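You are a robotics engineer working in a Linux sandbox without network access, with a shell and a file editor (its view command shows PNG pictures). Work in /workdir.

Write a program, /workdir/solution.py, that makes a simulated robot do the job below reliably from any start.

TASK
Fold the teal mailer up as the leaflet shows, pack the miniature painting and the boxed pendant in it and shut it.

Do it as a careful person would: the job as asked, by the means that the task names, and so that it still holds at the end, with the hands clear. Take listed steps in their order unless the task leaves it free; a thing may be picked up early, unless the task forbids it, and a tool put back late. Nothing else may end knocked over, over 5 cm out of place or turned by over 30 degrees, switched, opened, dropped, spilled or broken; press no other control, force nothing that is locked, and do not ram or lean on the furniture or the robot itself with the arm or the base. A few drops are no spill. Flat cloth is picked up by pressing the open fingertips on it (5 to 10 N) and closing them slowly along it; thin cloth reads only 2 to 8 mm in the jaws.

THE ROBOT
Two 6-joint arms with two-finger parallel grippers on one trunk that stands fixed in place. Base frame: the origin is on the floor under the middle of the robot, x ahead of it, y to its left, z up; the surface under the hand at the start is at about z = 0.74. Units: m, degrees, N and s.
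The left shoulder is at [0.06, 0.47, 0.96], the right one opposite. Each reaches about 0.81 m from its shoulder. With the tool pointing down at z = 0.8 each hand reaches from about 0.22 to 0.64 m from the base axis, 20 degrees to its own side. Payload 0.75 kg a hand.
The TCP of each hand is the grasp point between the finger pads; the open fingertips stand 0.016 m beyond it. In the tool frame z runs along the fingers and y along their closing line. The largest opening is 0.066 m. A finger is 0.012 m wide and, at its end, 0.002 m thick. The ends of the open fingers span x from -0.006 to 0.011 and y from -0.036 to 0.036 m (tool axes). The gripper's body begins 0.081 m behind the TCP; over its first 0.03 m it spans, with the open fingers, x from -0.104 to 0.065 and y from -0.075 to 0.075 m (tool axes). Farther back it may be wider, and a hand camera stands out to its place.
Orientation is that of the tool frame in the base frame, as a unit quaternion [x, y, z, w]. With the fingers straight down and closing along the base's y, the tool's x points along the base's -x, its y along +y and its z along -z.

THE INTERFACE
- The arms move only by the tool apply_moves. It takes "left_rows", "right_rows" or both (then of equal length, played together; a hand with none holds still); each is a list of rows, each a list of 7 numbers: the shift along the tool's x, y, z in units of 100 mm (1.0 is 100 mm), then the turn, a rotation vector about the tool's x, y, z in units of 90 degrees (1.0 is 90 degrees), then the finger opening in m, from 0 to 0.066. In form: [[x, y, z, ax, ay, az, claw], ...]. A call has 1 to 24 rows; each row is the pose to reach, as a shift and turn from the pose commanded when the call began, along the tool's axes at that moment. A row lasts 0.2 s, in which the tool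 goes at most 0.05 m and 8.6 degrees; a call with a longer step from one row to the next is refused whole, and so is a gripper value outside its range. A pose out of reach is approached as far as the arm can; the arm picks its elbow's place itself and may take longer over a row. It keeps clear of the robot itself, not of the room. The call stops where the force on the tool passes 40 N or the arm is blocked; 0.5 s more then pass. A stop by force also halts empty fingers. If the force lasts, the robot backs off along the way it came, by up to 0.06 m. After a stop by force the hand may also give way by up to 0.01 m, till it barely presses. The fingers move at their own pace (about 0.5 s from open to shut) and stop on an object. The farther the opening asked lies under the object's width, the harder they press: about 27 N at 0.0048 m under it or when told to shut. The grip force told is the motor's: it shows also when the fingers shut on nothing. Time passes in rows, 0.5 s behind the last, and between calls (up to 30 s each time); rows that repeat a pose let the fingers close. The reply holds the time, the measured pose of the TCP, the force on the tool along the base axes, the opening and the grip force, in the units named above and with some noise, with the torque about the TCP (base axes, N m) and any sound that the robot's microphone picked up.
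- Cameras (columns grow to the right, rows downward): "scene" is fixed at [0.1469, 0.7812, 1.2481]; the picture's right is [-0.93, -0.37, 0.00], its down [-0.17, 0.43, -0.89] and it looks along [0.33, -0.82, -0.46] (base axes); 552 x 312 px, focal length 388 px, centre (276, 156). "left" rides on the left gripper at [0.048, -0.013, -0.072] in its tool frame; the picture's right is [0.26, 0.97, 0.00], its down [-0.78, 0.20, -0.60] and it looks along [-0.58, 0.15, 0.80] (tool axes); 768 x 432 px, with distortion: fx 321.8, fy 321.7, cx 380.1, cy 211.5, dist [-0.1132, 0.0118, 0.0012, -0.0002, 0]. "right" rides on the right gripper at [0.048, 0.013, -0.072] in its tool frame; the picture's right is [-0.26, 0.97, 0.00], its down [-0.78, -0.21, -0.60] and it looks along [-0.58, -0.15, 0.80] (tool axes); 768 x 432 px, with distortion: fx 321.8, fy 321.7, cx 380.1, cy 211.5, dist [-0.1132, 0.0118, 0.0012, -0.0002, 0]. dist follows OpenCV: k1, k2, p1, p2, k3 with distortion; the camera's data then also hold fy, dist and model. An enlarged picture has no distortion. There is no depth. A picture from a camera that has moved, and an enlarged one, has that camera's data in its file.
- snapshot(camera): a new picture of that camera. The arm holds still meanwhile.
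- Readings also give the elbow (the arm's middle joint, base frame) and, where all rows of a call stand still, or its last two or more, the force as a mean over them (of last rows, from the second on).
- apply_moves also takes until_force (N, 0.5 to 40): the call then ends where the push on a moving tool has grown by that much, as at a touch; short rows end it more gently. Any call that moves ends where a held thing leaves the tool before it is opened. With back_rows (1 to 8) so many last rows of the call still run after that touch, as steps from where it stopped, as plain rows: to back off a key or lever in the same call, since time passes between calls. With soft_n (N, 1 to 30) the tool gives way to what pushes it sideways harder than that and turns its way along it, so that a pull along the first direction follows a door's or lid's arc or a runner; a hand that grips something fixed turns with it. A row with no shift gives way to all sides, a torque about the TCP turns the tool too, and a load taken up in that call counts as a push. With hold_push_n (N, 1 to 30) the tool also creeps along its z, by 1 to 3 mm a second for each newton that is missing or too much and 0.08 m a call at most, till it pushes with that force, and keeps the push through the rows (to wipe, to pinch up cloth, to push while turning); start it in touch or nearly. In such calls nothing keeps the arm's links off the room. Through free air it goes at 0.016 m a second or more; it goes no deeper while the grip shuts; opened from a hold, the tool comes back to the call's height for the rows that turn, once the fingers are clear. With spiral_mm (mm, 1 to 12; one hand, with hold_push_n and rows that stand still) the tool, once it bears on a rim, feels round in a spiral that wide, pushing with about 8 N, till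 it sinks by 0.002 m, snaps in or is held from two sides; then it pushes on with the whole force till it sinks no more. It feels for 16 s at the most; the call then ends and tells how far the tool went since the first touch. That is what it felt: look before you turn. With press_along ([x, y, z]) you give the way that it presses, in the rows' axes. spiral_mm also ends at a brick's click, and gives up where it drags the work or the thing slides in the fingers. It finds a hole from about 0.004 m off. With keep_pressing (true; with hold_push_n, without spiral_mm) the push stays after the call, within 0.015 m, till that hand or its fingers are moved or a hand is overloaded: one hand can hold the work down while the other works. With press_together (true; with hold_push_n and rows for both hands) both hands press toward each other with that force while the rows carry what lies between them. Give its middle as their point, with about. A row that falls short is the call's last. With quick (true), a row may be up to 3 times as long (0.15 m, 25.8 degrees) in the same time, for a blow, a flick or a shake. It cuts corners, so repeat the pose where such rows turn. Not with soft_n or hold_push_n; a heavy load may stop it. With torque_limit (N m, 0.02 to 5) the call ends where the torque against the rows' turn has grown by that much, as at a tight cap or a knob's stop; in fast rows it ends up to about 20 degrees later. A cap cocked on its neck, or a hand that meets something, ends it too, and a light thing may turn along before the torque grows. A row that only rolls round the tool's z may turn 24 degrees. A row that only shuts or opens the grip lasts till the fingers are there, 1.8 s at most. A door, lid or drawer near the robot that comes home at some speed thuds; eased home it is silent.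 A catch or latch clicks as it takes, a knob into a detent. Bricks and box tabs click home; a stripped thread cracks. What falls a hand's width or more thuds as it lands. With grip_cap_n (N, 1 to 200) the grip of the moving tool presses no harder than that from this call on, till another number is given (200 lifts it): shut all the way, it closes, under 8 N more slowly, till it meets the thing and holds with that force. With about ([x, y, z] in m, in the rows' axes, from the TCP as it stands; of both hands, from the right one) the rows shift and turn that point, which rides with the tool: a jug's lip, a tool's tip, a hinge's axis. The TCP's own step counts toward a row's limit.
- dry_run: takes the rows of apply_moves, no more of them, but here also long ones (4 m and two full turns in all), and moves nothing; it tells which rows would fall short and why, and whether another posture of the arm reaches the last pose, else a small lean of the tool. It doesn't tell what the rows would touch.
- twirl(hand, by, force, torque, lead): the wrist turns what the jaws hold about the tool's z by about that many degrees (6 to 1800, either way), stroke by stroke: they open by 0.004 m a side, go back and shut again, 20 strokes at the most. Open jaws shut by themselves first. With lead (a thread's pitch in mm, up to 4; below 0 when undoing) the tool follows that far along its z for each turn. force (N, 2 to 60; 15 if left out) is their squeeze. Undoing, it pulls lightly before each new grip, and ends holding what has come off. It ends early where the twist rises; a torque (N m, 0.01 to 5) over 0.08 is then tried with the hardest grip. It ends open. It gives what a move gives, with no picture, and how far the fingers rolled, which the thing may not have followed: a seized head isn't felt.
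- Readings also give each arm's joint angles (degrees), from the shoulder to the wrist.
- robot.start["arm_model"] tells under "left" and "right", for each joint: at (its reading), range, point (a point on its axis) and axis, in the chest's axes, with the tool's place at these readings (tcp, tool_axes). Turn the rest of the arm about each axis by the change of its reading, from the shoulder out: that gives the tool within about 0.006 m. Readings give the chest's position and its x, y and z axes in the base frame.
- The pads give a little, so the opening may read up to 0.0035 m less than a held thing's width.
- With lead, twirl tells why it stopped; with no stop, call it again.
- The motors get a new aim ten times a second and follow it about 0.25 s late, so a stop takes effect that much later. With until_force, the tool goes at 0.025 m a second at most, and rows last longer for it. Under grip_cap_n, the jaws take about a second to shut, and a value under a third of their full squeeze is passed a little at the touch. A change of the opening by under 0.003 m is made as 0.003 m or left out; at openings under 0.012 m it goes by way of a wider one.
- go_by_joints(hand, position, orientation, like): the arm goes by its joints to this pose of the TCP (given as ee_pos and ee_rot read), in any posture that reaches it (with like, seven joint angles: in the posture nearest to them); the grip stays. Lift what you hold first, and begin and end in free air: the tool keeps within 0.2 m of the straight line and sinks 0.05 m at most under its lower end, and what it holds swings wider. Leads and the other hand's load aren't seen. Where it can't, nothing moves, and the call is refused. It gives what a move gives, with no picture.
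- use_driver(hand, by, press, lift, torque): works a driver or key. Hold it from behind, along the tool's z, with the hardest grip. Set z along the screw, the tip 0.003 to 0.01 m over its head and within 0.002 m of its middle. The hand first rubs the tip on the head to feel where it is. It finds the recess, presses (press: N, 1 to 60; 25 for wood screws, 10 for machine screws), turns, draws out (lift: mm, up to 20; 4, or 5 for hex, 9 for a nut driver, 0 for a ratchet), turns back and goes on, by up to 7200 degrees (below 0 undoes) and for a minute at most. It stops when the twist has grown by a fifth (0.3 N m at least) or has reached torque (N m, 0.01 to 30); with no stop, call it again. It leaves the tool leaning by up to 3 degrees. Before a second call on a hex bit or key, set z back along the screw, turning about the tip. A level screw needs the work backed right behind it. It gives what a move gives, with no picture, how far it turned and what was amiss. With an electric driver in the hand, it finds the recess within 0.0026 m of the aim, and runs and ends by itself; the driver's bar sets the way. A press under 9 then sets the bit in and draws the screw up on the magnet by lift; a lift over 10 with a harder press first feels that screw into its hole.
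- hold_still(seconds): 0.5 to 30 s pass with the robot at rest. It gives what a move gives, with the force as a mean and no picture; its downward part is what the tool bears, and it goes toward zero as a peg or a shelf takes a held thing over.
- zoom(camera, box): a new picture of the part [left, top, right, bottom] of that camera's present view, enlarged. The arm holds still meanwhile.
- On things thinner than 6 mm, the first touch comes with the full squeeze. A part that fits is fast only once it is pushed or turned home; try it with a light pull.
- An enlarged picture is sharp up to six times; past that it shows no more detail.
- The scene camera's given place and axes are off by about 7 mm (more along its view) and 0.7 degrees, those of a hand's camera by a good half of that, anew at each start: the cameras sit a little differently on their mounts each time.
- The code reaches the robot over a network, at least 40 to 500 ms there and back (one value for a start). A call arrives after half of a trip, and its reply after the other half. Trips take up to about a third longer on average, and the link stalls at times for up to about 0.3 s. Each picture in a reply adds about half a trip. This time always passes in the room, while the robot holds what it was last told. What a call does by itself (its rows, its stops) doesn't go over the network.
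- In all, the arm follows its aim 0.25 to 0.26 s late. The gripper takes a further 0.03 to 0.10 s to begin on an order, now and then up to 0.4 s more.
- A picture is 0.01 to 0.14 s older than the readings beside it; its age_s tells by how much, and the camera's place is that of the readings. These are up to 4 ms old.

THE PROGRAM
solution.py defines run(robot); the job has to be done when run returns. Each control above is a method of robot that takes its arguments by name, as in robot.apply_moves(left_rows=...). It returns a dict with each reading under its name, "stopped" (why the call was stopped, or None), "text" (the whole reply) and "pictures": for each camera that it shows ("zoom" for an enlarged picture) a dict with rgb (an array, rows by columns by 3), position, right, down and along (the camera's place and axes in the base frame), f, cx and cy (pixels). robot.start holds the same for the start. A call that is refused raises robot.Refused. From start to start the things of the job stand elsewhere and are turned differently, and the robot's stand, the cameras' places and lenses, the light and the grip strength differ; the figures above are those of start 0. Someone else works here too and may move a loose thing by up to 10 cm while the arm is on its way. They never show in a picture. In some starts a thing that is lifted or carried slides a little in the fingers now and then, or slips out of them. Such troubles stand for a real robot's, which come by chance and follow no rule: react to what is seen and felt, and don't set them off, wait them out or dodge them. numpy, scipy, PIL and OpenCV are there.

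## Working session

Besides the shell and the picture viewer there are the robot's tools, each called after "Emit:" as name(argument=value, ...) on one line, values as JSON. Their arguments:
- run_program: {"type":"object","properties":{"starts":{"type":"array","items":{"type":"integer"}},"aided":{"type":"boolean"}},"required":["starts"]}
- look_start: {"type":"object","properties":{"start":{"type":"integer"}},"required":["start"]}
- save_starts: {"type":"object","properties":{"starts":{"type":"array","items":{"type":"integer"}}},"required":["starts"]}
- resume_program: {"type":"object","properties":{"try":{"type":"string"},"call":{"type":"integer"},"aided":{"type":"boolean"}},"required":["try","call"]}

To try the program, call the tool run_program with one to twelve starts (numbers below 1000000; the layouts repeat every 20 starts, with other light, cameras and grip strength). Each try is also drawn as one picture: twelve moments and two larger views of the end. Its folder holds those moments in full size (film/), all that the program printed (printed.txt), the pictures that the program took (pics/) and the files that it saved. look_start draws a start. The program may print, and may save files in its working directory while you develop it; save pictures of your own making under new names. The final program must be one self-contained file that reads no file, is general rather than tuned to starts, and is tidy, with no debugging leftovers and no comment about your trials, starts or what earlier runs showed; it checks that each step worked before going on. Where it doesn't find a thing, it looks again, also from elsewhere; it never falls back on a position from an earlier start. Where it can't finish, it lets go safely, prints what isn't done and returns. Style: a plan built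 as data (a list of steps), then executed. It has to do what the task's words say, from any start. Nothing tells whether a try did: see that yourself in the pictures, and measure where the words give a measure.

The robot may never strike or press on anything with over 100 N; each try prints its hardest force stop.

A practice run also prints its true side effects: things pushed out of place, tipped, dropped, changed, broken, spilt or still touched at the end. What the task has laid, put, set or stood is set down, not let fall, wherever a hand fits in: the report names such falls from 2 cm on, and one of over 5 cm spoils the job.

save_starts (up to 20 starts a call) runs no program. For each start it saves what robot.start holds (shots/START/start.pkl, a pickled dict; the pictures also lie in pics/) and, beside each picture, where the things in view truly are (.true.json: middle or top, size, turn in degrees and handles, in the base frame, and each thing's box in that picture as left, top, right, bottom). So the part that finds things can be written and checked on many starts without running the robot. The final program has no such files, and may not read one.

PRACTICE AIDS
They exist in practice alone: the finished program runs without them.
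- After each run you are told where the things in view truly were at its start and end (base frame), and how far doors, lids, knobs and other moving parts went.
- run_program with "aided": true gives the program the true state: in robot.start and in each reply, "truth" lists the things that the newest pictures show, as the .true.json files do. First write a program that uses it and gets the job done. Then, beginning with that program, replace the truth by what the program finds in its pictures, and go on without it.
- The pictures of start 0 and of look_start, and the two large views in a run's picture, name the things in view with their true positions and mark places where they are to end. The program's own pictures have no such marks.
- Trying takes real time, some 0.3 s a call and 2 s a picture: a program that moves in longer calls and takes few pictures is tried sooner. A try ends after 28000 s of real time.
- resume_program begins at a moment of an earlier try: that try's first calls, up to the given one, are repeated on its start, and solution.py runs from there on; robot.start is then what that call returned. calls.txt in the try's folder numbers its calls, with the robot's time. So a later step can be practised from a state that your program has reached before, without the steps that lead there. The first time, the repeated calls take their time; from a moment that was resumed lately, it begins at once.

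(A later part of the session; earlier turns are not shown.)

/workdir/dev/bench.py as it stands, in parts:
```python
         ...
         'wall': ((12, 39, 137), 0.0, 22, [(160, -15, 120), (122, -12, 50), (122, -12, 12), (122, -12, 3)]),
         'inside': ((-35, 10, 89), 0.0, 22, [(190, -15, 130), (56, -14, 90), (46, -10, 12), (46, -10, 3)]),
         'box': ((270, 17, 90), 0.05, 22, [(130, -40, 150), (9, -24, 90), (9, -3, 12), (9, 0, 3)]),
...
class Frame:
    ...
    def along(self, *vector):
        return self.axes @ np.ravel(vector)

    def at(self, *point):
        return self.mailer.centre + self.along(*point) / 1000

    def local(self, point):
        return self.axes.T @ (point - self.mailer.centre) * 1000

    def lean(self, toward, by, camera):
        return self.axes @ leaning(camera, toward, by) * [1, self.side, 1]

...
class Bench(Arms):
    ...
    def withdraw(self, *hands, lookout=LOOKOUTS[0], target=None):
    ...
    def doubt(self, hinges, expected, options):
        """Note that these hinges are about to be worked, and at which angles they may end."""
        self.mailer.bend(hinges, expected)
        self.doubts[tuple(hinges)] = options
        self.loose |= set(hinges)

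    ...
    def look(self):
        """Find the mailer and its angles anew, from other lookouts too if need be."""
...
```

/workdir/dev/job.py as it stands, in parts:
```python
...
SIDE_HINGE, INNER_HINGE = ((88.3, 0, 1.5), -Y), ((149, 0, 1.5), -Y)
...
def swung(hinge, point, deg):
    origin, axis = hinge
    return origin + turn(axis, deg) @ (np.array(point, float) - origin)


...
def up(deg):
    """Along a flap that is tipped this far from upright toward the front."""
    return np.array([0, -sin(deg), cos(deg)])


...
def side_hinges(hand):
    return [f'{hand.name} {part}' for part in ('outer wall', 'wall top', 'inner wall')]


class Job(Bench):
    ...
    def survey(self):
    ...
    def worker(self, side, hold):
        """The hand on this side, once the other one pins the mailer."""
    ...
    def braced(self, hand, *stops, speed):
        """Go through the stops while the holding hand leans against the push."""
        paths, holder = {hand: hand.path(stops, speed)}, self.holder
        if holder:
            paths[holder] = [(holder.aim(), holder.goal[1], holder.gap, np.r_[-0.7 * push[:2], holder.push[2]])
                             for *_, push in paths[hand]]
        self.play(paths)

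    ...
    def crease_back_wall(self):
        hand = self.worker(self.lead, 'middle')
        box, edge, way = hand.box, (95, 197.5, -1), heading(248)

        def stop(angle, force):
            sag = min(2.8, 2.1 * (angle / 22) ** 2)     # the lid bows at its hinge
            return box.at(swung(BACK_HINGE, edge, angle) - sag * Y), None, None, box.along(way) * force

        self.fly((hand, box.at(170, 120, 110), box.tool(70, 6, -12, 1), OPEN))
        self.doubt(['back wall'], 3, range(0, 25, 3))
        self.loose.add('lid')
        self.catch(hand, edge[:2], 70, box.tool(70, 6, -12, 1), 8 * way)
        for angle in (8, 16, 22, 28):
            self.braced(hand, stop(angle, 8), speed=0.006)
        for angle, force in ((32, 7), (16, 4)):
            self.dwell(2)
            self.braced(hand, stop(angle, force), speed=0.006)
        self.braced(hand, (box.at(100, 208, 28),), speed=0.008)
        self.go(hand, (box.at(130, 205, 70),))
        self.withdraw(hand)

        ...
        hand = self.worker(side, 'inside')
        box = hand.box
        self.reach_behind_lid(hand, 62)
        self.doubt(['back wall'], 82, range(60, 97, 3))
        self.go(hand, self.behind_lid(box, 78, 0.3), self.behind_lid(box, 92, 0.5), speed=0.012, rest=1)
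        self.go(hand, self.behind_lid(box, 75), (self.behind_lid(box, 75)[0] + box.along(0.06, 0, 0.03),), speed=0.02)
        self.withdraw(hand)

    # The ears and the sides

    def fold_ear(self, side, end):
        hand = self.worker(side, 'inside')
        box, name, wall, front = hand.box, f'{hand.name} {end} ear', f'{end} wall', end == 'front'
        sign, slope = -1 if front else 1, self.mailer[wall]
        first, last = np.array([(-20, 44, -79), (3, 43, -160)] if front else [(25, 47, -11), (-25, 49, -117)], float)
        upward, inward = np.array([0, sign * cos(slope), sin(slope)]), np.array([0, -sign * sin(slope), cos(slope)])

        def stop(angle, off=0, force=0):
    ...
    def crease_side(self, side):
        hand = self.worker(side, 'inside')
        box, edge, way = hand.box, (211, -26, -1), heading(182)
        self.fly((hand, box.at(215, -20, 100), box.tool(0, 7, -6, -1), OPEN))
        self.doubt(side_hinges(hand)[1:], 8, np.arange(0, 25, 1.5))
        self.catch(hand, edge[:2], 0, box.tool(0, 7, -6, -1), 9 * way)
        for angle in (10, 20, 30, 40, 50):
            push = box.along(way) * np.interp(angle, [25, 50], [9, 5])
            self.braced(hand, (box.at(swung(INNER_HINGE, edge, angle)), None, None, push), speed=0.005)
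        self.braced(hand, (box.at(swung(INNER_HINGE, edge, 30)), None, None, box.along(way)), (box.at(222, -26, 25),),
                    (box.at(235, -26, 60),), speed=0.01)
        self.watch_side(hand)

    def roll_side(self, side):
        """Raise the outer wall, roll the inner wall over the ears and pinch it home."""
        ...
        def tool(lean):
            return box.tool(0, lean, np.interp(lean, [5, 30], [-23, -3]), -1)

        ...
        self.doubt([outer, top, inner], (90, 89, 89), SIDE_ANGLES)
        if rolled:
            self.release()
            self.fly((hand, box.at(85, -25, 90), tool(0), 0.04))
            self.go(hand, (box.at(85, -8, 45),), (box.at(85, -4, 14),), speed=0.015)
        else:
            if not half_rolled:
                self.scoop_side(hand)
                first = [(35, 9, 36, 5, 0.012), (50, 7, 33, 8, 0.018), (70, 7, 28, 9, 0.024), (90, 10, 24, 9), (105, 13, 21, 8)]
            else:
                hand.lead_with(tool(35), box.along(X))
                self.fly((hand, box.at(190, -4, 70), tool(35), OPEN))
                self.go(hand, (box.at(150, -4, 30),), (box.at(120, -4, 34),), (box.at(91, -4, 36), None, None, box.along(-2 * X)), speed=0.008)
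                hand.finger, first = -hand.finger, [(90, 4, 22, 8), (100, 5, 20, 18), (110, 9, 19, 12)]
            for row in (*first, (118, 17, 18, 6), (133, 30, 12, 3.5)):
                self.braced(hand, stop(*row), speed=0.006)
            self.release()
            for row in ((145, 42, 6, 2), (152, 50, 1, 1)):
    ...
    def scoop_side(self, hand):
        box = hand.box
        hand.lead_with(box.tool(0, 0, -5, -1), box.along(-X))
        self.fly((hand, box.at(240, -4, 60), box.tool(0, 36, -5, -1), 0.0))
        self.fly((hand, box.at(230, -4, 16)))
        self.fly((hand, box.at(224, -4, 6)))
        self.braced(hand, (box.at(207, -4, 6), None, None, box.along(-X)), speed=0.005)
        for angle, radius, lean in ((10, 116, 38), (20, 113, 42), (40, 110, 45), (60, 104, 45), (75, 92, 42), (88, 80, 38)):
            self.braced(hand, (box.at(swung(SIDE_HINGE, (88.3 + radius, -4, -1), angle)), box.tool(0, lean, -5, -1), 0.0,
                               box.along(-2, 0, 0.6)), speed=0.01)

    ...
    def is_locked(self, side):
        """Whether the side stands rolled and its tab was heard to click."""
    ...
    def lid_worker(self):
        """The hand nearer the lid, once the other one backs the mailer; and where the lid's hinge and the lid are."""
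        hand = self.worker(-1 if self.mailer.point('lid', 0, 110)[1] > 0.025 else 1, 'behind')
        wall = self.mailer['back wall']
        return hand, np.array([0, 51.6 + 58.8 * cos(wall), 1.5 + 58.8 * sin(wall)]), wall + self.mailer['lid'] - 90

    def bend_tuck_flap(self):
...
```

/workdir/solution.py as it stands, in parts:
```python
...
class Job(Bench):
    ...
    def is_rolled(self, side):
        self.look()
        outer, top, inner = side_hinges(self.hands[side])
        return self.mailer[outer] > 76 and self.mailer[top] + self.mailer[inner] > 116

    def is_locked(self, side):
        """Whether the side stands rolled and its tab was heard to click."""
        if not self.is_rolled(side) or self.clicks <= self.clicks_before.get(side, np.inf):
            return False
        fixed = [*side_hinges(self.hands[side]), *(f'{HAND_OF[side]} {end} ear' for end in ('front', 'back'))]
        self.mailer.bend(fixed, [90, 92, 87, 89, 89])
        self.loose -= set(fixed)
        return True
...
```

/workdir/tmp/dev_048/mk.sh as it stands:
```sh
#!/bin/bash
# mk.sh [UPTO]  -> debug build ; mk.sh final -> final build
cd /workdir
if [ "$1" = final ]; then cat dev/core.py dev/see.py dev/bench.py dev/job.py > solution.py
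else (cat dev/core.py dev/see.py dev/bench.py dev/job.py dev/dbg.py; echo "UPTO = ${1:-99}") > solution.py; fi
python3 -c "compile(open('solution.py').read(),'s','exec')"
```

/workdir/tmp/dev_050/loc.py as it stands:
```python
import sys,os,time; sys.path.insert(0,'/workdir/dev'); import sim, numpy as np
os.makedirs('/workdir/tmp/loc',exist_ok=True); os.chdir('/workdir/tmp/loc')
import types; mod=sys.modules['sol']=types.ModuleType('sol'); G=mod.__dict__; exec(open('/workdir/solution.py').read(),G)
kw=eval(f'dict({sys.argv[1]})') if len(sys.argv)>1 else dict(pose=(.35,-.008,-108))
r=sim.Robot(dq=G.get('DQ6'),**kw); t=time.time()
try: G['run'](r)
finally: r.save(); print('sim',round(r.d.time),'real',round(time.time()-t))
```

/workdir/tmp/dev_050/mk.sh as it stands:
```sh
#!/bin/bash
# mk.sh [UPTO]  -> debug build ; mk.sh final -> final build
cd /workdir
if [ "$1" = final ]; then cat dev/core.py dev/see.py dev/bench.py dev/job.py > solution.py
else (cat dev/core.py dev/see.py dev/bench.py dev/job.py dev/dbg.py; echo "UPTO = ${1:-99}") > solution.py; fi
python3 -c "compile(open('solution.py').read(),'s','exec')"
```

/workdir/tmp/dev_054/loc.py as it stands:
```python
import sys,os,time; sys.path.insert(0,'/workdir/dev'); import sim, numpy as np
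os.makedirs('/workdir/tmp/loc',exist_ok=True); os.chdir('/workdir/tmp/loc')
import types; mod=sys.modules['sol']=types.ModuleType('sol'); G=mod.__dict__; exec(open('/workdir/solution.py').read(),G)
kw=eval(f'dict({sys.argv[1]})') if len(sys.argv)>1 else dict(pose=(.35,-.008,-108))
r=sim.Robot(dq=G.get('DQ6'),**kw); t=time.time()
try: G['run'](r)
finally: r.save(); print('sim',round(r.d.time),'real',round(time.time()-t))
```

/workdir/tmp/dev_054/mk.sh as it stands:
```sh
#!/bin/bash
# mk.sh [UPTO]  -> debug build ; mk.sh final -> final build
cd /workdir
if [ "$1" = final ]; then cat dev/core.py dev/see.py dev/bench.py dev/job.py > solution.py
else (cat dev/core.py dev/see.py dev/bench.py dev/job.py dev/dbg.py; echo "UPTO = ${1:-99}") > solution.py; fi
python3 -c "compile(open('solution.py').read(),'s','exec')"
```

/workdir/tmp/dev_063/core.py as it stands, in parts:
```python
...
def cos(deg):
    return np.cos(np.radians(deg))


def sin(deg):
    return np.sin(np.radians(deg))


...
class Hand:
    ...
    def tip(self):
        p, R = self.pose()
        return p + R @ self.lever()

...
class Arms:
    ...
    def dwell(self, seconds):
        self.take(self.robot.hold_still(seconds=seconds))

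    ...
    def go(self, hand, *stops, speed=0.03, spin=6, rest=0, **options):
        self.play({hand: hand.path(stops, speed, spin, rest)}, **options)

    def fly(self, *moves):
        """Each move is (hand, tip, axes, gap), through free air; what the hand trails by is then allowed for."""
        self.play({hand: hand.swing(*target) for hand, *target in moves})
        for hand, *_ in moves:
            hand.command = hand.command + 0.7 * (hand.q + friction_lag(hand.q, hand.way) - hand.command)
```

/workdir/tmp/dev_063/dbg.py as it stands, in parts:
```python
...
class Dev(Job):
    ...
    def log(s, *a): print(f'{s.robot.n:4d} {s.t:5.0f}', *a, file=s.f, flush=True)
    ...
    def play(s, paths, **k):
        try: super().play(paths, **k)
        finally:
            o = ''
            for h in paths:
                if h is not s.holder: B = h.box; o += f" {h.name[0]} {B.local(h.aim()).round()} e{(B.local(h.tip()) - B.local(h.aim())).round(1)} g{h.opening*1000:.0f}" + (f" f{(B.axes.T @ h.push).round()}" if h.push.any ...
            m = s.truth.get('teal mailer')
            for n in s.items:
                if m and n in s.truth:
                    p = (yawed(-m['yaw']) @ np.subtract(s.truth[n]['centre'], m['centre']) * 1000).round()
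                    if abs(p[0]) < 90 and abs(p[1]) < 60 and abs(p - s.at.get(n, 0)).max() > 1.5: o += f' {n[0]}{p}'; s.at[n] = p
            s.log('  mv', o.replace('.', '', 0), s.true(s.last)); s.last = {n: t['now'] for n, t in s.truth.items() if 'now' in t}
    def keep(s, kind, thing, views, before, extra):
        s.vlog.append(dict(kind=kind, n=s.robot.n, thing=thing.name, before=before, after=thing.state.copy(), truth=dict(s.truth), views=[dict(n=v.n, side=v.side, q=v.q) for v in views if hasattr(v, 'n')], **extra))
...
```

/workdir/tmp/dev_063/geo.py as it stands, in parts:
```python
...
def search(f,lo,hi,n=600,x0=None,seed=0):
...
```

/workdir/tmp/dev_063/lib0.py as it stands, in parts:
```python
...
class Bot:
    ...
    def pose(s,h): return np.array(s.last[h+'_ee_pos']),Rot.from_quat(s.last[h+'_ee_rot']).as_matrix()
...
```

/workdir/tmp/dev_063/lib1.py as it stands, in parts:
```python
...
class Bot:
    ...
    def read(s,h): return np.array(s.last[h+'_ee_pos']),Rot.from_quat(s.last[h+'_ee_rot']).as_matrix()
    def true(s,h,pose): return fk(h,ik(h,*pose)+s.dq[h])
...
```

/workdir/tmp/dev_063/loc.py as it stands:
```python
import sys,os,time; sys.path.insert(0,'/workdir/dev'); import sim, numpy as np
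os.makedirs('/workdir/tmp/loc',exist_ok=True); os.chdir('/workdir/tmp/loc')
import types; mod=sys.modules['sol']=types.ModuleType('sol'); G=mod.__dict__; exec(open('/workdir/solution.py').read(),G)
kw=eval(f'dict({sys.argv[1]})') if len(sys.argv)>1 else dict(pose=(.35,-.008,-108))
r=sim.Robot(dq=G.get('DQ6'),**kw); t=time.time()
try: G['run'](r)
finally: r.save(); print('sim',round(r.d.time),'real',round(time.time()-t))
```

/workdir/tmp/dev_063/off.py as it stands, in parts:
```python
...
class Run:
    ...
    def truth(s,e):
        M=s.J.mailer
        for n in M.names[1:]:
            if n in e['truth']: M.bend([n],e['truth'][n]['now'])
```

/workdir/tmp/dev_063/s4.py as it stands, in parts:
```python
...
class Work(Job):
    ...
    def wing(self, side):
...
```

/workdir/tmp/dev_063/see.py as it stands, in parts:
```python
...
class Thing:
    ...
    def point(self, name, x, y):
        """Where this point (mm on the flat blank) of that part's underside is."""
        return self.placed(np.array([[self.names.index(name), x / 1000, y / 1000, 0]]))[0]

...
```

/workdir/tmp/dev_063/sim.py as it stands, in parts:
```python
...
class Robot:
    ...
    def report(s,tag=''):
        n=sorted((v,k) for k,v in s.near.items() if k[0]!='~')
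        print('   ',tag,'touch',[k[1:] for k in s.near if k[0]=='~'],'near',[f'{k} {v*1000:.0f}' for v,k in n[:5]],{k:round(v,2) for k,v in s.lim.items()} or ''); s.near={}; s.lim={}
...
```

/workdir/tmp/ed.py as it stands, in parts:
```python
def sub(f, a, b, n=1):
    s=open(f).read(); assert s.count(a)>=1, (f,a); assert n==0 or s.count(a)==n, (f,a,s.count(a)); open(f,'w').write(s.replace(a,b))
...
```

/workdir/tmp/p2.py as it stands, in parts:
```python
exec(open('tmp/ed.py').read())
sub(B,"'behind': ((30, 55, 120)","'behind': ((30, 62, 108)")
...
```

```bash
cd /workdir && cat > tmp/t42.py <<'E'
import re,sys,glob
for r in sum([sorted(glob.glob(f'runs/{p}*')) for p in sys.argv[1:]],[]):
    L=open(r+'/log.txt').read().split('\n')
    for i,l in enumerate(L):
        m=re.search(r'ACT crease the (left|right) side',l)
        if not m: continue
        side=m[1][0]; cur={}; out=f"{r[5:].replace('_start',':'):8s}{side}"; j=i+1
        while j<len(L) and not re.search('ACT|STEP',L[j]):
            x=L[j]; j+=1
            if ' mv ' in x:
                cur.update({k:int(v) for k,v in re.findall(r'(\w+)=(-?\d+)',x)})
                if re.search(r'mv  '+side+r'.*f\[ ?-[4-9]',x):
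                    e=re.search(r'e\[([^\]]*)\]',x)[1].split(); out+=f" {cur.get(side+'wt',0):2d}/{cur.get(side+'iw',0):2d}({float(e[0]):+.0f}{float(e[2]):+.0f})"
            elif 'LOOK' in x and side+'iw=' in x: est=re.findall(side+r'(?:wt|iw)=(-?\d+)',x)
        print(out,'set',cur.get(side+'wt',0),cur.get(side+'iw',0),'est',est)
E
python3 tmp/t42.py 064; for r in runs/05[89]* runs/06[0-3]*; do echo == $r; grep -E "f\[ ?-[0-9]+\. +-[0-9]+\. +0" $r/log.txt | cut -c14-130 | head -8; done 2>/dev/null | head -60
```

```text
064:107 l  0/ 0(+2+1)  0/ 0(+1-3)  9/10(+1-0) 14/15(+1-0) 14/34(-4+2) 14/42(-4+1) set 14 18 est ['8', '10']
064:107 r  0/ 0(+1+1)  0/ 0(+1-4)  8/ 9(+2-2) 14/15(+1-0) 14/30(-1+2) 14/44(-4+3) set 14 19 est ['9', '10']
064:116 l  0/ 0(-0+1)  0/ 0(+0-2)  8/ 8(+1-2) 13/13(+2-3) 14/33(-5+3) 14/38(-4+3) set 14 16 est ['8', '8']
064:116 r  0/ 0(+8+0)  0/ 0(+2-4)  8/ 9(+2-2) 13/14(+2-2) 13/25(+2-2) 11/42(-0+1) set 11 20 est ['10', '11']
064:145 l  0/ 0(+2+1)  0/ 0(+2-4)  8/ 9(+3-2) 13/14(+3-2) 13/36(-5+1) 13/41(-5-0) set 13 18 est ['9', '10']
064:145 r  0/ 0(+1+1)  0/ 0(+2-1) 10/10(+1+0) 14/16(+1+1) 14/33(-4+3) 14/38(-4+3) set 4 16 est ['10', '11']
064:22  l  0/ 0(+1+1)  0/ 0(+1-4)  9/ 9(+1-2) 14/14(+2-2) 14/32(-5+1) 14/34(-4-0) set 3 15 est ['9', '9']
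064:22  r  0/ 0(+1+1)  0/ 0(+1-1)  9/ 9(+1-1) 14/16(+1+1) 14/33(-5+3) 14/37(-4+2) set 14 16 est ['8', '9']
064:24  l  0/ 0(+0+1)  0/ 0(+0-2)  9/ 9(+0-1) 14/15(+0+0) 14/31(-4+2) 14/39(-4+1) set 14 16 est ['8', '9']
064:30  l  0/ 0(+1+1)  0/ 0(+1-2)  8/ 9(+1-1) 14/14(+1-0) 14/33(-3+2) 14/41(-4+2) set 14 18 est ['9', '10']
064:30  r  0/ 0(+8+1)  0/ 0(+2-4)  7/ 8(+2-4) 14/16(+1-0) 14/37(-5+2) 14/43(-5+2) set 14 18 est ['9', '10']
064:33  l  0/ 0(+6+1)  0/ 0(+0-4)  8/ 8(+1-2) 13/14(+1-1) 13/26(-0+1) 13/40(-3+2) set 13 17 est ['9', '9']
064:33  r  0/ 0(+7+1)  0/ 0(+2-3)  9/ 9(+1-2) 14/14(+2-2) 14/26(+1-0) 14/41(-1+1) set 14 18 est ['9', '9']
064:37  l  0/ 0(+5+1)  0/ 0(+1-3)  9/ 9(+1-0) 13/14(+2-1) 13/32(-3+3) 13/45(-6+3) set 13 20 est ['10', '11']
064:37  r  0/ 0(+3+1)  0/ 0(+3-2)  8/ 9(+3-2) 14/15(+3-1) 14/36(-2+2) 14/42(-3+2) set 14 19 est ['9', '11']
064:40  l  0/ 0(+1+1)  0/ 0(+1-3)  8/ 8(+2-3) 13/14(+2-2) 13/31(-2+1) 13/39(-2-0) set 13 16 est ['9', '9']
064:40  r  0/ 0(+2+1)  0/ 0(+2-2)  9/10(+2-1) 14/15(+3-1) 14/38(-6+2) 14/42(-4+1) set 14 18 est ['9', '11']
064:41  l  0/ 0(+0+1)  0/ 0(+1-2)  9/ 9(+1-1) 14/15(+1-0) 14/33(-6+3) 14/34(-4+2) set 3 14 est ['8', '9']
064:41  r  0/ 0(+2+1)  0/ 0(+3-2)  8/ 9(+2-1) 15/27(-5+3) 15/30(-8+2) 15/30(-6+2) set 3 13 est ['7', '8']
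064:46  l  0/ 0(+1+1)  0/ 0(+0-2)  8/ 8(+1-2) 14/15(+1+0) 14/27(+0+1) 14/40(-3+2) set 14 17 est ['9', '9']
064:46  r  0/ 0(+8+1)  0/ 0(+2-5)  8/ 8(+3-3) 12/14(+3-3) 12/35(-4+1) 12/43(-4-1) set 12 19 est ['9', '10']
064:49  l  0/ 0(+1+1)  0/ 0(+1-2)  9/10(+1-1) 14/17(+0+0) 14/35(-5+2) 14/41(-4+2) set 14 18 est ['8', '10']
064:49  r  0/ 0(-1+1)  0/ 0(-1+1) 10/10(-1+1) 15/16(-1+2) 15/31(-4+4) 15/39(-3+3) set 15 16 est ['8', '8']
== runs/058_start22
mv  l [ 95. 197.   4.] e[ 0.4 -0.6  2.6] g65 f[-2. -6.  0.] [341 42 -68] bw=2
mv  l [ 95. 197.   9.] e[ 0.5 -0.6  3.1] g65 f[-2. -6.  0.] [341 42 -68] 
mv  l [ 95. 197.  14.] e[ 0.4 -0.7  2.4] g65 f[-2. -6.  0.] [341 42 -68] 
mv  l [ 95. 196.  19.] e[ 0.4 -0.7  2.1] g65 f[-2. -6.  0.] [341 42 -68] 
mv  l [ 95. 196.  24.] e[ 0.6 -0.8  2.4] g65 f[-2. -6.  0.] [341 42 -68] 
mv  l [ 95. 195.  29.] e[ 0.6 -0.9  1.3] g65 f[-2. -6.  0.] [341 42 -68] 
mv  l [ 95. 194.  34.] e[ 0.6 -1.   1.5] g65 f[-2. -6.  0.] [341 42 -68] 
mv  l [ 95. 193.  39.] e[ 0.6 -1.3  1.2] g65 f[-2. -6.  0.] [341 42 -68] 
== runs/059_start22
mv  l [ 95. 197.   4.] e[ 0.3 -0.7  3.4] g66 f[-3. -8.  0.] [342 43 -68] bw=2
mv  l [ 95. 197.   9.] e[ 0.6 -1.1  3.4] g66 f[-3. -8.  0.] [342 44 -68] 
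mv  l [ 95. 197.  14.] e[ 0.7 -1.1  3.2] g66 f[-3. -8.  0.] [342 44 -68] 
mv  l [ 95. 196.  19.] e[ 0.7 -1.   2.2] g66 f[-3. -8.  0.] [342 44 -68] 
mv  l [ 95. 196.  24.] e[ 0.6 -1.3  2.4] g66 f[-3. -8.  0.] [342 44 -68] 
mv  l [ 95. 195.  29.] e[ 0.8 -1.4  1.3] g66 f[-3. -8.  0.] [342 44 -68] 
mv  l [ 95. 194.  34.] e[ 0.8 -1.5  1.2] g66 f[-3. -8.  0.] [342 44 -68] 
mv  l [ 95. 193.  39.] e[ 0.7 -1.6  1.5] g66 f[-3. -8.  0.] [342 44 -68] 
== runs/060_start22
mv  l [ 95. 197.   9.] e[ 0.8 -0.4  1.2] g65 f[-2. -4.  0.] [342 44 -68] bw=3 l=2
mv  l [ 95. 197.  14.] e[ 1.  -0.2  1.6] g65 f[-2. -4.  0.] [342 44 -68] 
mv  l [ 95. 196.  19.] e[ 0.8 -0.5  1.4] g65 f[-2. -4.  0.] [342 44 -68] 
mv  l [ 95. 196.  24.] e[ 0.9 -0.4  0.6] g65 f[-2. -4.  0.] [342 44 -68] 
mv  l [ 95. 195.  29.] e[ 0.8 -0.4  1.4] g65 f[-2. -4.  0.] [342 44 -68] 
mv  l [ 95. 194.  34.] e[ 0.8 -0.5  0.7] g65 f[-2. -4.  0.] [342 44 -68] 
mv  l [ 95. 193.  39.] e[ 0.8 -0.5  0.3] g65 f[-2. -4.  0.] [342 44 -68] 
mv  l [ 95. 191.  44.] e[ 0.7 -0.7  0.5] g65 f[-2. -4.  0.] [342 44 -68] 
== runs/061_start22
mv  l [ 95. 196.  19.] e[-0.4 -0.6  3.4] g66 f[-3. -8.  0.] [342 44 -68] bw=5 llw=4 l=5
mv  l [ 95. 191.  39.] e[-0.3 -0.7  3.5] g66 f[-3. -8.  0.] [342 44 -68] bw=10 llw=7 l=10
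mv  l [ 95. 186.  54.] e[-0.3 -1.3  4.4] g66 f[-3. -8.  0.] [342 44 -68] bw=14 llw=9 l=14
mv  l [ 95. 179.  68.] e[-0.3 -0.4  2.9] g65 f[-3. -7.  0.] [342 44 -68] bw=19
mv  l [ 95. 173.  79.] e[ -8.7 -19.1   0.5] g64 f[-2. -5.  0.] [342 44 -68] bw=2
== runs/062_start22
mv  l [ 95. 196.  19.] e[ 0.8 -0.9  1.8] g66 f[-3. -7.  0.] [341 42 -68] bw=5 llw=4 l=5
mv  l [ 95. 191.  39.] e[ 0.8 -0.9  2.5] g65 f[-3. -7.  0.] [341 42 -68] bw=10 llw=7 l=9
mv  l [ 95. 186.  54.] e[ 0.6 -0.9  2.2] g65 f[-3. -7.  0.] [341 42 -68] bw=14 llw=9 l=13
mv  l [ 95. 179.  68.] e[-15.5 -28.9   0. ] g64 f[-3. -7.  0.] [341 42 -68] 
mv  l [ 95. 196.  19.] e[ 1.2 -0.6  2.1] g66 f[-3. -7.  0.] [341 42 -68] bw=6 llw=2 l=3
mv  l [ 95. 191.  39.] e[1.4 0.2 0.8] g66 f[-3. -7.  0.] [341 42 -68] bw=11 llw=5 l=7
mv  l [ 95. 186.  54.] e[1.3 0.8 0.5] g66 f[-3. -7.  0.] [341 42 -68] bw=15 llw=8 l=11
mv  l [ 95. 179.  68.] e[1.  0.7 1. ] g66 f[-3. -7.  0.] [341 42 -68] bw=19 llw=10 l=14
== runs/063_start22
mv  l [ 95. 196.  19.] e[ 0.1 -0.7  2.7] g65 f[-3. -7.  0.] [342 44 -68] bw=5 llw=3 l=4
mv  l [ 95. 191.  39.] e[ 0.1 -0.7  3.2] g65 f[-3. -7.  0.] [342 44 -68] bw=10 llw=7 l=9
mv  l [ 95. 186.  54.] e[-0.1 -0.8  3. ] g65 f[-3. -7.  0.] [342 44 -68] bw=14 llw=9 l=13
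mv  l [ 95. 197.  12.] e[0.6 0.  1.7] g64 f[-1. -3.  0.] [342 44 -68] bw=3 llw=3 l=3
mv  l [ 95. 196.  19.] e[ 1.9 -0.7  1.5] g65 f[-3. -6.  0.] [342 44 -68] bw=5 llw=3 l=4
mv  l [ 95. 191.  39.] e[ 2.  -0.1  0.5] g65 f[-3. -6.  0.] [342 44 -68] bw=10 llw=6 l=9
mv  l [ 95. 186.  54.] e[2.1 0.5 0.5] g65 f[-3. -6.  0.] [342 44 -68] bw=14 llw=8 l=12
mv  l [ 95. 179.  68.] e[1.8 0.6 1.3] g65 f[-3. -6.  0.] [342 44 -68] bw=19
```

```bash
cd /workdir && cp -r dev tmp/dev_064 && cat tmp/ed.py && cat dev/mk.sh && sed -n 268,283p dev/job.py && cat > tmp/e70.py <<'E'
exec(open('tmp/ed.py').read())
# back crease: less force as the edge rises
sub(J,"""        for angle in (8, 16, 22, 28):
            self.braced(hand, stop(angle, 8), speed=0.006)
        for angle, force in ((32, 7), (16, 4)):
""","""        for angle, force in ((8, 8), (16, 7), (22, 5.7), (28, 4.8)):
            self.braced(hand, stop(angle, force), speed=0.006)
        for angle, force in ((32, 4.3), (16, 3)):
""")
# side crease a little smaller
sub(J,"""        for angle in (10, 20, 30, 40, 50):
            push = box.along(way) * np.interp(angle, [25, 50], [9, 5])""","""        for angle in (10, 20, 30, 39, 48):
            push = box.along(way) * np.interp(angle, [25, 48], [9, 5])""")
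# roll
sub(J,"""                first = [(35, 9, 36, 5, 0.012), (50, 7, 33, 8, 0.018), (70, 7, 28, 9, 0.024), (90, 10, 24, 9), (105, 13, 21, 8)]
""","""                for row in ((32, 5, 36, 2.5), (45, 6, 34, 8), (65, 8, 29, 10)):     # close to the hinge, or the wrong crease gives
                    self.braced(hand, stop(*row, 0.022), speed=0.004)
                first = [(90, 10, 24, 9), (105, 13, 21, 8)]
""")
sub(J,"""            self.braced(hand, (box.at(swung(SIDE_HINGE, (88.3 + radius, -4, -1), angle)), box.tool(0, lean, -5, -1), 0.0,
                               box.along(-2, 0, 0.6)), speed=0.01)""","""            self.braced(hand, (box.at(swung(SIDE_HINGE, (88.3 + radius, -4, -1), angle)), box.tool(0, lean, -5, -1),
                               0.022 * (angle > 70), box.along(-2, 0, 0.6)), speed=0.01)""")
sub(J,"""    # The ears and the sides
""","""    def lid_pose(self):
        \"\"\"Where the lid's hinge is, and how far the lid tips toward the front.\"\"\"
        wall = self.mailer['back wall']
        return np.array([0, 51.6 + 58.8 * cos(wall), 1.5 + 58.8 * sin(wall)]), wall + self.mailer['lid'] - 90

    def lid_is_clear(self):
        \"\"\"Whether a side that is being raised will pass the lid's wing.\"\"\"
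        self.look()
        return self.hands[1].box.local(self.mailer.point('lid', 0, 165))[1] > 50.5

    def straighten_lid(self, side):
        hand = self.worker(side, 'inside')
        box, (hinge, start) = hand.box, self.lid_pose()

        def stop(angle, force=0):
            return box.at(hinge + 80 * up(angle) + 4 * up(angle + 90) + 62 * X), None, None, box.along(Y) * force

        self.fly((hand, box.at(170, -20, 150), box.lean(-40, 50, -95), 0.0))
        self.fly((hand, stop(start + 12)[0]))
        self.doubt(['lid'], 3, range(-15, 22, 3))
        self.go(hand, stop(0, 1.5), stop(-12, 2), stop(-24, 2), speed=0.008)
        self.dwell(3)
        self.go(hand, stop(start + 12), (box.at(170, -20, 150),), speed=0.015)
        self.withdraw(hand)

    # The ears and the sides
""")
sub(J,"""        \"\"\"The hand nearer the lid, once the other one backs the mailer; and where the lid's hinge and the lid are.\"\"\"
        hand = self.worker(-1 if self.mailer.point('lid', 0, 110)[1] > 0.025 else 1, 'behind')
        wall = self.mailer['back wall']
        return hand, np.array([0, 51.6 + 58.8 * cos(wall), 1.5 + 58.8 * sin(wall)]), wall + self.mailer['lid'] - 90
""","""        \"\"\"The hand nearer the lid, once the other one backs the mailer; and the lid's pose.\"\"\"
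        return self.worker(-1 if self.mailer.point('lid', 0, 110)[1] > 0.025 else 1, 'behind'), *self.lid_pose()
""")
E
python3 tmp/e70.py
cat > tmp/x7.py <<'E'
def experiment(job):
    job.survey(); R = job.robot.r
    job.worker(1, 'inside'); R.report('hold')
    job.straighten_lid(1); R.report('lid'); print(job.true())
    job.crease_side(1); R.report('crease'); print(job.true())
    job.roll_side(1); R.report('roll'); print(job.true())
E
dev/mk.sh exp tmp/x7.py; python3 dev/loc.py "pose=(.36,0,-90),items=((.44,.33,-90),(.44,-.33,-90)),angles={'front wall':88,'back wall':88,'lid':10,'ear':91,'left outer wall':90,'left wall top':90,'left inner wall':89}" 2>&1 | cut -c1-330
```

```text
def sub(f, a, b, n=1):
    s=open(f).read(); assert s.count(a)>=1, (f,a); assert n==0 or s.count(a)==n, (f,a,s.count(a)); open(f,'w').write(s.replace(a,b))
def rep(f, start, end, new):
    s=open(f).read(); i=s.index(start); j=s.index(end,i+1); open(f,'w').write(s[:i]+new+s[j:])
S,B,J,C,D='dev/see.py','dev/bench.py','dev/job.py','dev/core.py','dev/dbg.py'
#!/bin/bash
# mk.sh [UPTO]  -> debug build ; mk.sh final -> final build ; mk.sh exp FILE -> debug build with an experiment
cd /workdir
if [ "$1" = final ]; then cat dev/core.py dev/see.py dev/bench.py dev/job.py > solution.py
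elif [ "$1" = exp ]; then (cat dev/core.py dev/see.py dev/bench.py dev/job.py dev/dbg.py; echo "UPTO = 99"; cat $2) > solution.py
else (cat dev/core.py dev/see.py dev/bench.py dev/job.py dev/dbg.py; echo "UPTO = ${1:-99}") > solution.py; fi
python3 -c "compile(open('solution.py').read(),'s','exec')"
            self.fly((hand, box.at(way[2])))
            self.go(hand, (box.at(way[3]),), speed=0.005)
            self.go(hand, (None, None, None, -push * Z), rest=1)
            self.holder, self.holding = hand, hold
        if not is_within(12):
            raise Trouble('the holding finger is not on its spot')
        return self.hands[side]

    def braced(self, hand, *stops, speed):
        """Go through the stops while the holding hand leans against the push."""
        paths, holder = {hand: hand.path(stops, speed)}, self.holder
        if holder:
            paths[holder] = [(holder.aim(), holder.goal[1], holder.gap, np.r_[-0.7 * push[:2], holder.push[2]])
                             for *_, push in paths[hand]]
        self.play(paths)

1 {'flat': array([355.,   0., -90.]), 'home': array([360.,   0., -90.])}
    hold touch ['l:base'] near ['left cam|tuck flap -0', 'left cam|lid 0', 'left cam|left lid wing 2', 'left cam|left wall top 18'] 
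    lid touch ['l:base', 'r:lid', 'r:right lid wing'] near ['left cam|lid 6', 'left cam|left lid wing 6', 'left cam|left wall top 18', 'left cam|left outer wall 20'] {'r q3': 178.89, 'r -q4': -3.35, 'r q5': 170.8}
[366 -18 -92] bw=83 fw=88 lbe=89 lfe=90 liw=89 low=89 lwt=87 l=10 rbe=91 rfe=91
    crease touch ['l:base', 'r:table', 'r:right inner wall'] near ['left cam|lid 16', 'left cam|left lid wing 16', 'left cam|left wall top 18', 'left cam|left outer wall 20'] 
[366 -18 -92] bw=83 fw=88 lbe=89 lfe=90 liw=89 low=89 lwt=88 l=10 rbe=91 rfe=91 riw=9
    roll touch ['l:base', 'r:right inner wall', 'r:right outer wall', 'r:front wall', 'r:right wall top'] near ['right d405|tuck flap -0', 'right d405|lid -0', 'left cam|tuck flap -0', 'left cam|lid 1', 'left cam|left lid wing 1'] 
[389 -1 -87] bw=88 fw=87 lbe=90 lfe=90 liw=89 low=90 lwt=90 l=10 rbe=90 rfe=89 riw=82 row=88 rwt=83
sim 127 real 11
```

```bash
cd /workdir && python3 - <<'E'
exec(open('tmp/ed.py').read())
sub(J,"hinge + 80 * up(angle) + 4 * up(angle + 90) + 62 * X","hinge + 78 * up(angle) + 4 * up(angle + 90) + 84 * X")
sub(J,"self.fly((hand, box.at(170, -20, 150), box.lean(-40, 50, -95), 0.0))","self.fly((hand, box.at(170, -20, 150), box.lean(-70, 33, -90), 0.0))")
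E
cat > tmp/x7.py <<'E'
def experiment(job):
    job.survey(); R = job.robot.r; s = int(os.environ.get('S', 1))
    job.worker(s, 'inside'); R.report('hold')
    job.straighten_lid(s); R.report('lid'); print(job.true())
E
dev/mk.sh exp tmp/x7.py; for S in 1 -1; do S=$S python3 dev/loc.py "pose=(.36,0,-90),items=((.44,.33,-90),(.44,-.33,-90)),angles={'front wall':88,'back wall':88,'lid':10,'ear':91,'left outer wall':90,'left wall top':90,'left inner wall':89}" 2>&1 | cut -c1-330; done
```

```text
1 {'flat': array([355.,   0., -90.]), 'home': array([360.,   0., -90.])}
    hold touch ['l:base'] near ['left cam|tuck flap -0', 'left cam|lid 0', 'left cam|left lid wing 2', 'left cam|left wall top 18'] 
    lid touch ['l:base', 'r:right lid wing'] near ['left cam|lid 6', 'left cam|left lid wing 6', 'left cam|left wall top 18'] 
[365 -18 -93] bw=83 fw=88 lbe=89 lfe=90 liw=89 low=89 lwt=87 l=10 rbe=91 rfe=91
sim 43 real 4
1 {'flat': array([355.,   0., -90.]), 'home': array([360.,   0., -90.])}
sim 18 real 1
Traceback (most recent call last):
  File "/workdir/dev/loc.py", line 6, in <module>
    try: G['run'](r)
         ~~~~~~~~^^^
  File "<string>", line 1804, in run
  File "<string>", line 1825, in experiment
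  File "<string>", line 1139, in worker
sol.Trouble: the holding finger is not on its spot
```

```bash
cd /workdir && python3 - <<'E'
exec(open('tmp/ed.py').read())
sub(B,"[(190, -15, 130), (56, -14, 90), (46, -10, 12), (46, -10, 3)]","[(190, -22, 130), (56, -24, 90), (46, -10, 12), (46, -10, 3)]")
sub(D,"""            m = s.truth.get('teal mailer')
            for n in s.items:""","""            m = s.truth.get('teal mailer')
            for h in paths:
                a = [s.truth.get(n, {}).get('now', 0) for n in side_hinges(h)]; p = h.box.local(h.tip())
                if h is not s.holder and a[0] > 60 and 55 < p[2] < 85 and 60 < p[0] < 100 and abs(p[1] + 4) < 9 and h.finger:
                    k = np.array([88.3 + 58.9 * cos(a[0]) + 7 * cos(a[0] + a[1]), 1.5 + 58.9 * sin(a[0]) + 7 * sin(a[0] + a[1])]); d = p[::2] - k
                    o += f" r{d @ [cos(sum(a)), sin(sum(a))]:.1f} n{d @ [sin(sum(a)), -cos(sum(a))]:.1f}"
            for n in s.items:""")
E
cat > tmp/x8.py <<'E'
def experiment(job):
    job.look(); job.roll_side(1); job.log('END', job.is_locked(1), job.true())
E
dev/mk.sh exp tmp/x8.py; cp runs/064_start46/state25.pkl state.pkl; grep -n "STEP 25" runs/064_start46/log.txt | cut -c1-100
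```

```text
352: 413   876 STEP 25 crease the right side True x1 [364 7 -91] bw=88 fw=89 lbe=89 lfe=89 liw=89 lo
```

Emit:
resume_program(try="064_start46", call=413, aided=true)

```text
start 46: the program ran to its end; ended at 957 s after 44 calls; force stops 0; side effects: none; picture: runs/065_start46/film.png
truly, at the start (base frame, m): teal mailer middle [0.35, -0.008, 0.741], turned -108.0 degrees; miniature painting middle [0.365, 0.304, 0.748], turned -84.0 degrees; teal mailer inside top [0.354, -0.009, 0.743], turned -108.0 degrees; boxed pendant middle [0.338, -0.267, 0.749], turned -91.0 degrees; teal mailer right outer wall middle [0.314, -0.12, 0.741], turned to -0.0 degrees (shut 90.0, open 0.0); teal mailer right wall top middle [0.303, -0.152, 0.741], turned to -0.0 degrees (shut 90.0, open 0.0); teal mailer right inner wall middle [0.293, -0.182, 0.741], turned to -0.0 degrees (shut 90.0, open 0.0); teal mailer right back ear middle [0.392, -0.135, 0.741], turned to 0.0 degrees (shut 90.0, open 0.0); teal mailer right front ear middle [0.241, -0.085, 0.741], turned to -0.0 degrees (shut 90.0, open 0.0); teal mailer back wall middle [0.428, -0.034, 0.741], turned to -0.0 degrees (shut 90.0, open 0.0); teal mailer left front ear middle [0.308, 0.119, 0.741], turned to -0.0 degrees (shut 90.0, open 0.0); teal mailer right lid wing middle [0.472, -0.152, 0.741], turned to 0.0 degrees (shut 90.0, open 0.0); teal mailer left wall top middle [0.398, 0.135, 0.741], turned to -0.0 degrees (shut 90.0, open 0.0); teal mailer front wall middle [0.274, 0.017, 0.741], turned to 0.0 degrees (shut 90.0, open 0.0); teal mailer left outer wall middle [0.387, 0.104, 0.741], turned to -0.0 degrees (shut 90.0, open 0.0); teal mailer left inner wall middle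 [0.408, 0.165, 0.741], turned to -0.0 degrees (shut 90.0, open 0.0)
truly, at the end (base frame, m): teal mailer middle [0.373, 0.008, 0.741], turned -91.0 degrees; miniature painting middle [0.454, 0.264, 0.748], turned -90.0 degrees; boxed pendant middle [0.443, -0.257, 0.749], turned -90.0 degrees; teal mailer left lid wing middle [0.425, 0.105, 0.851], turned to 1.1 degrees (shut 90.0, open 0.0); teal mailer right lid wing middle [0.422, -0.092, 0.851], turned to -0.0 degrees (shut 90.0, open 0.0); teal mailer left wall top middle [0.375, 0.093, 0.8], turned to 90.6 degrees (shut 90.0, open 0.0); teal mailer right wall top middle [0.371, -0.077, 0.8], turned to 91.8 degrees (shut 90.0, open 0.0); teal mailer left outer wall middle [0.375, 0.096, 0.771], turned to 89.5 degrees (shut 90.0, open 0.0); teal mailer left inner wall middle [0.374, 0.089, 0.772], turned to 88.7 degrees (shut 90.0, open 0.0); teal mailer right outer wall middle [0.371, -0.081, 0.771], turned to 89.5 degrees (shut 90.0, open 0.0); teal mailer right inner wall middle [0.371, -0.074, 0.772], turned to 87.5 degrees (shut 90.0, open 0.0); teal mailer left back ear middle [0.404, 0.092, 0.77], turned to 89.4 degrees (shut 90.0, open 0.0); teal mailer right back ear middle [0.4, -0.078, 0.77], turned to 89.4 degrees (shut 90.0, open 0.0); teal mailer tuck flap middle [0.422, 0.007, 0.926], turned to -0.0 degrees (shut 90.0, open 0.0); teal mailer lid middle [0.424, 0.007, 0.85], turned to 2.2 degrees (shut 90.0, open 0.0); teal mailer front wall middle [0.321, 0.009, 0.771], turned to 89.3 degrees (shut 90.0, open 0.0)
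truly, parts that move: teal mailer right outer wall turns from 90 (shut) to 0 (open) degrees: -0 at the start, -0.1 to 90.5 on the way, 89.5 at the end; teal mailer right wall top turns from 90 (shut) to 0 (open) degrees: -0 at the start, -0 to 98.3 on the way, 91.8 at the end; teal mailer right inner wall turns from 90 (shut) to 0 (open) degrees: -0 at the start, -0.1 to 108.5 on the way, 87.5 at the end; teal mailer right back ear turns from 90 (shut) to 0 (open) degrees: 0 at the start, -9.6 to 156.8 on the way, 89.4 at the end; teal mailer right front ear turns from 90 (shut) to 0 (open) degrees: -0 at the start, -20.6 to 158.1 on the way, 89.4 at the end; teal mailer back wall turns from 90 (shut) to 0 (open) degrees: -0 at the start, -0 to 89.3 on the way, 89.3 at the end; teal mailer left front ear turns from 90 (shut) to 0 (open) degrees: -0 at the start, -20.6 to 156.6 on the way, 89.4 at the end; teal mailer right lid wing turns from 90 (shut) to 0 (open) degrees: 0 at the start, 0 to 0 on the way, -0 at the end
```

```bash
cd /workdir; cut -c1-150 runs/065_start46/log.txt | sed -n 8,32p
```

```text
 422   890   mv  r [174.  -4.  70.] e[-2.3 -1.1 -1.3] g0 f[-2. -0.  1.] [364 7 -91] riw=36 row=22 rwt=10
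 423   892   mv  r [142.  -4.  90.] e[-1.4 -0.9 -0.9] g0 f[-2. -0.  1.] [364 7 -91] riw=42 row=38 rwt=13
 424   894   mv  r [115.  -4.  90.] e[-1.4 -0.5  0.5] g22 f[-2. -0.  1.] [364 7 -91] riw=32 row=65 rwt=8
 425   895   mv  r [94. -4. 81.] e[-3.1 -0.   1.9] g22 f[-2. -0.  1.] r15.6 n5.2 [364 7 -91] riw=28 row=85 rwt=6
 426   896   mv  r [86. -4. 73.] e[-3.2 -0.6  2. ] g22 f[-2. -0. -1.] r7.3 n3.6 [364 7 -91] riw=35 row=90 rwt=12
 427   898   mv  r [84. -4. 73.] e[-2.  -0.6  0.7] g22 f[-6.  0. -6.] r6.9 n3.4 [364 7 -91] riw=38 rwt=16
 428   899   mv  r [78. -4. 72.] e[-0.8 -0.9 -3.6] g22 f[-4. -0. -9.] r6.0 n2.0 [364 7 -91] rwt=44
 429   901   mv  r [72. -4. 66.] e[ 3.5 -0.7 -6.7] g19 f[-0. -0. -9.] r5.8 n1.1 [364 7 -91] riw=35 rwt=82
 430   902   mv  r [68. -4. 61.] e[ 5.2 -0.  -7.4] g23 f[ 2. -0. -8.] [364 7 -91] riw=32 rwt=98
 431   903   mv  r [65. -4. 55.] e[ 6.1  1.3 -5.3] g27 f[ 3.  0. -5.] [364 7 -91] rfe=90 riw=36
 432   905   mv  r [58. -4. 42.] e[ 5.2  3.  -3.5] g34 f[ 2. -0. -3.] [364 7 -91] riw=42
 433   908   mv  l [190. -22. 130.] e[-0.7  1.4 -2.4] g0 [364 7 -91] 
 435   916   mv  l [192. -48. 170.] e[-0.9  0.2 -1.5] g64 [364 7 -91] 
 436   918   mv  r [55. -4. 27.] e[ 6.3  6.2 -1.9] g37 f[ 2.  0. -1.] [365 7 -89] riw=52
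 437   919   mv  r [56. -4. 17.] e[3.2 3.3 0.3] g37 f[ 1.  0. -0.] [358 7 -82] 
 438   920   mv  r [90. -4. 11.] e[-0.1  4.   5.3] g8 [373 4 -92] riw=108 rwt=72
 439   922   mv  r [90. -0. 10.] e[-1.5  1.   5. ] g9 f[  0.   0. -10.] [373 5 -91] riw=102 rwt=78
 440   924   mv  r [88.  1.  9.] e[-0.3  0.2  5.9] g9 f[  0.   0. -17.] [373 5 -91] 
 441   926   mv  r [88.  1.  9.] e[-2.7  2.4  6. ] g9 [375 8 -91] 
 442   928 NOTE ['heard: click']
 442   928   mv  r [86.  3. 15.] e[ 2.2  1.2 -0.8] g66 [375 11 -91] riw=99
 443   931   mv  r [ 98. -15. 110.] e[ 2.3 -0.3 -3.2] g66 [375 10 -91] 
 445   938   mv  r [268. -39. 170.] e[ 1.7  0.5 -1.6] g66 [375 10 -91] 
 448   938 LOOK True ['127/167', '186/261', '231/268'] [375.    9.3 -90.5] row=79 rwt=89 riw=89 off [ 0.  -0.7  0.5] rfe 93/89 row 79/90!! rwt 89/80
 449   944   mv  r [110. -30. 100.] e[-1.6 -0.5 -0.2] g0 [375 10 -91] 
```

```bash
cd /workdir && python3 - <<'E'
exec(open('tmp/ed.py').read())
sub(J,"""        outer, top, inner = side_hinges(self.hands[side])
        return self.mailer[outer] > 76 and self.mailer[top] + self.mailer[inner] > 116

    def is_locked(self, side):
        \"\"\"Whether the side stands rolled and its tab was heard to click.\"\"\"
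        if not self.is_rolled(side) or self.clicks <= self.clicks_before.get(side, np.inf):
""","""        outer, top, inner = side_hinges(self.hands[side])
        return self.mailer[outer] > (66 if self.has_clicked(side) else 74) and self.mailer[top] + self.mailer[inner] > 116

    def has_clicked(self, side):
        return self.clicks > self.clicks_before.get(side, np.inf)

    def is_locked(self, side):
        \"\"\"Whether the side stands rolled and its tab was heard to click.\"\"\"
        if not (self.is_rolled(side) and self.has_clicked(side)):
""")
E
cat > tmp/x8.py <<'E'
def experiment(job):
    job.look(); job.roll_side(1); job.log('END', job.is_locked(1), job.true())
E
dev/mk.sh exp tmp/x8.py; sed -i 's/((32, 5, 36, 2.5), (45, 6, 34, 8), (65, 8, 29, 10))/((32, 1, 36, 2.5), (45, 2, 34, 8), (65, 4, 29, 10))/; s/first = \[(90, 10, 24, 9), (105, 13, 21, 8)\]/first = [(90, 6, 24, 9), (105, 9, 21, 8)]/' solution.py; grep -n "(32, 1, 36\|(90, 6, 24" solution.py | cut -c1-80
```

```text
1394:                for row in ((32, 1, 36, 2.5), (45, 2, 34, 8), (65, 4, 29, 1
1396:                first = [(90, 6, 24, 9), (105, 9, 21, 8)]
```

Emit:
resume_program(try="064_start46", call=413, aided=true)

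```text
start 46: the program ran to its end; ended at 958 s after 44 calls; force stops 0; side effects: none; picture: runs/066_start46/film.png
truly, at the start (base frame, m): teal mailer middle [0.35, -0.008, 0.741], turned -108.0 degrees; miniature painting middle [0.365, 0.304, 0.748], turned -84.0 degrees; teal mailer inside top [0.354, -0.009, 0.743], turned -108.0 degrees; boxed pendant middle [0.338, -0.267, 0.749], turned -91.0 degrees; teal mailer right outer wall middle [0.314, -0.12, 0.741], turned to -0.0 degrees (shut 90.0, open 0.0); teal mailer right wall top middle [0.303, -0.152, 0.741], turned to -0.0 degrees (shut 90.0, open 0.0); teal mailer right inner wall middle [0.293, -0.182, 0.741], turned to -0.0 degrees (shut 90.0, open 0.0); teal mailer right back ear middle [0.392, -0.135, 0.741], turned to 0.0 degrees (shut 90.0, open 0.0); teal mailer right front ear middle [0.241, -0.085, 0.741], turned to -0.0 degrees (shut 90.0, open 0.0); teal mailer back wall middle [0.428, -0.034, 0.741], turned to -0.0 degrees (shut 90.0, open 0.0); teal mailer left front ear middle [0.308, 0.119, 0.741], turned to -0.0 degrees (shut 90.0, open 0.0); teal mailer right lid wing middle [0.472, -0.152, 0.741], turned to 0.0 degrees (shut 90.0, open 0.0); teal mailer left wall top middle [0.398, 0.135, 0.741], turned to -0.0 degrees (shut 90.0, open 0.0); teal mailer front wall middle [0.274, 0.017, 0.741], turned to 0.0 degrees (shut 90.0, open 0.0); teal mailer left outer wall middle [0.387, 0.104, 0.741], turned to -0.0 degrees (shut 90.0, open 0.0); teal mailer left inner wall middle [0.408, 0.165, 0.741], turned to -0.0 degrees (shut 90.0, open 0.0)
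truly, at the end (base frame, m): teal mailer middle [0.373, 0.006, 0.741], turned -91.0 degrees; miniature painting middle [0.454, 0.264, 0.748], turned -90.0 degrees; boxed pendant middle [0.443, -0.257, 0.749], turned -90.0 degrees; teal mailer left lid wing middle [0.425, 0.104, 0.851], turned to 1.1 degrees (shut 90.0, open 0.0); teal mailer right lid wing middle [0.423, -0.093, 0.851], turned to -0.0 degrees (shut 90.0, open 0.0); teal mailer left wall top middle [0.374, 0.091, 0.8], turned to 90.7 degrees (shut 90.0, open 0.0); teal mailer right wall top middle [0.372, -0.079, 0.8], turned to 91.4 degrees (shut 90.0, open 0.0); teal mailer left outer wall middle [0.374, 0.095, 0.771], turned to 89.5 degrees (shut 90.0, open 0.0); teal mailer left inner wall middle [0.374, 0.087, 0.772], turned to 88.6 degrees (shut 90.0, open 0.0); teal mailer right outer wall middle [0.372, -0.083, 0.771], turned to 89.5 degrees (shut 90.0, open 0.0); teal mailer right inner wall middle [0.372, -0.075, 0.772], turned to 87.9 degrees (shut 90.0, open 0.0); teal mailer left back ear middle [0.404, 0.091, 0.77], turned to 89.4 degrees (shut 90.0, open 0.0); teal mailer right back ear middle [0.401, -0.08, 0.77], turned to 89.4 degrees (shut 90.0, open 0.0); teal mailer tuck flap middle [0.423, 0.005, 0.926], turned to -0.0 degrees (shut 90.0, open 0.0); teal mailer lid middle [0.424, 0.005, 0.85], turned to 1.7 degrees (shut 90.0, open 0.0); teal mailer front wall middle [0.321, 0.007, 0.771], turned to 89.3 degrees (shut 90.0, open 0.0)
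truly, parts that move: teal mailer right outer wall turns from 90 (shut) to 0 (open) degrees: -0 at the start, -0 to 90.5 on the way, 89.5 at the end; teal mailer right wall top turns from 90 (shut) to 0 (open) degrees: -0 at the start, -0 to 98.3 on the way, 91.4 at the end; teal mailer right inner wall turns from 90 (shut) to 0 (open) degrees: -0 at the start, -0 to 109.1 on the way, 87.9 at the end; teal mailer right back ear turns from 90 (shut) to 0 (open) degrees: 0 at the start, 0 to 91.8 on the way, 89.4 at the end; teal mailer right front ear turns from 90 (shut) to 0 (open) degrees: -0 at the start, -0 to 92.8 on the way, 89.4 at the end; teal mailer back wall turns from 90 (shut) to 0 (open) degrees: -0 at the start, -0 to 89.3 on the way, 89.3 at the end; teal mailer left front ear turns from 90 (shut) to 0 (open) degrees: -0 at the start, -0 to -0 on the way, -0 at the end; teal mailer right lid wing turns from 90 (shut) to 0 (open) degrees: 0 at the start, 0 to 0 on the way, -0 at the end
```

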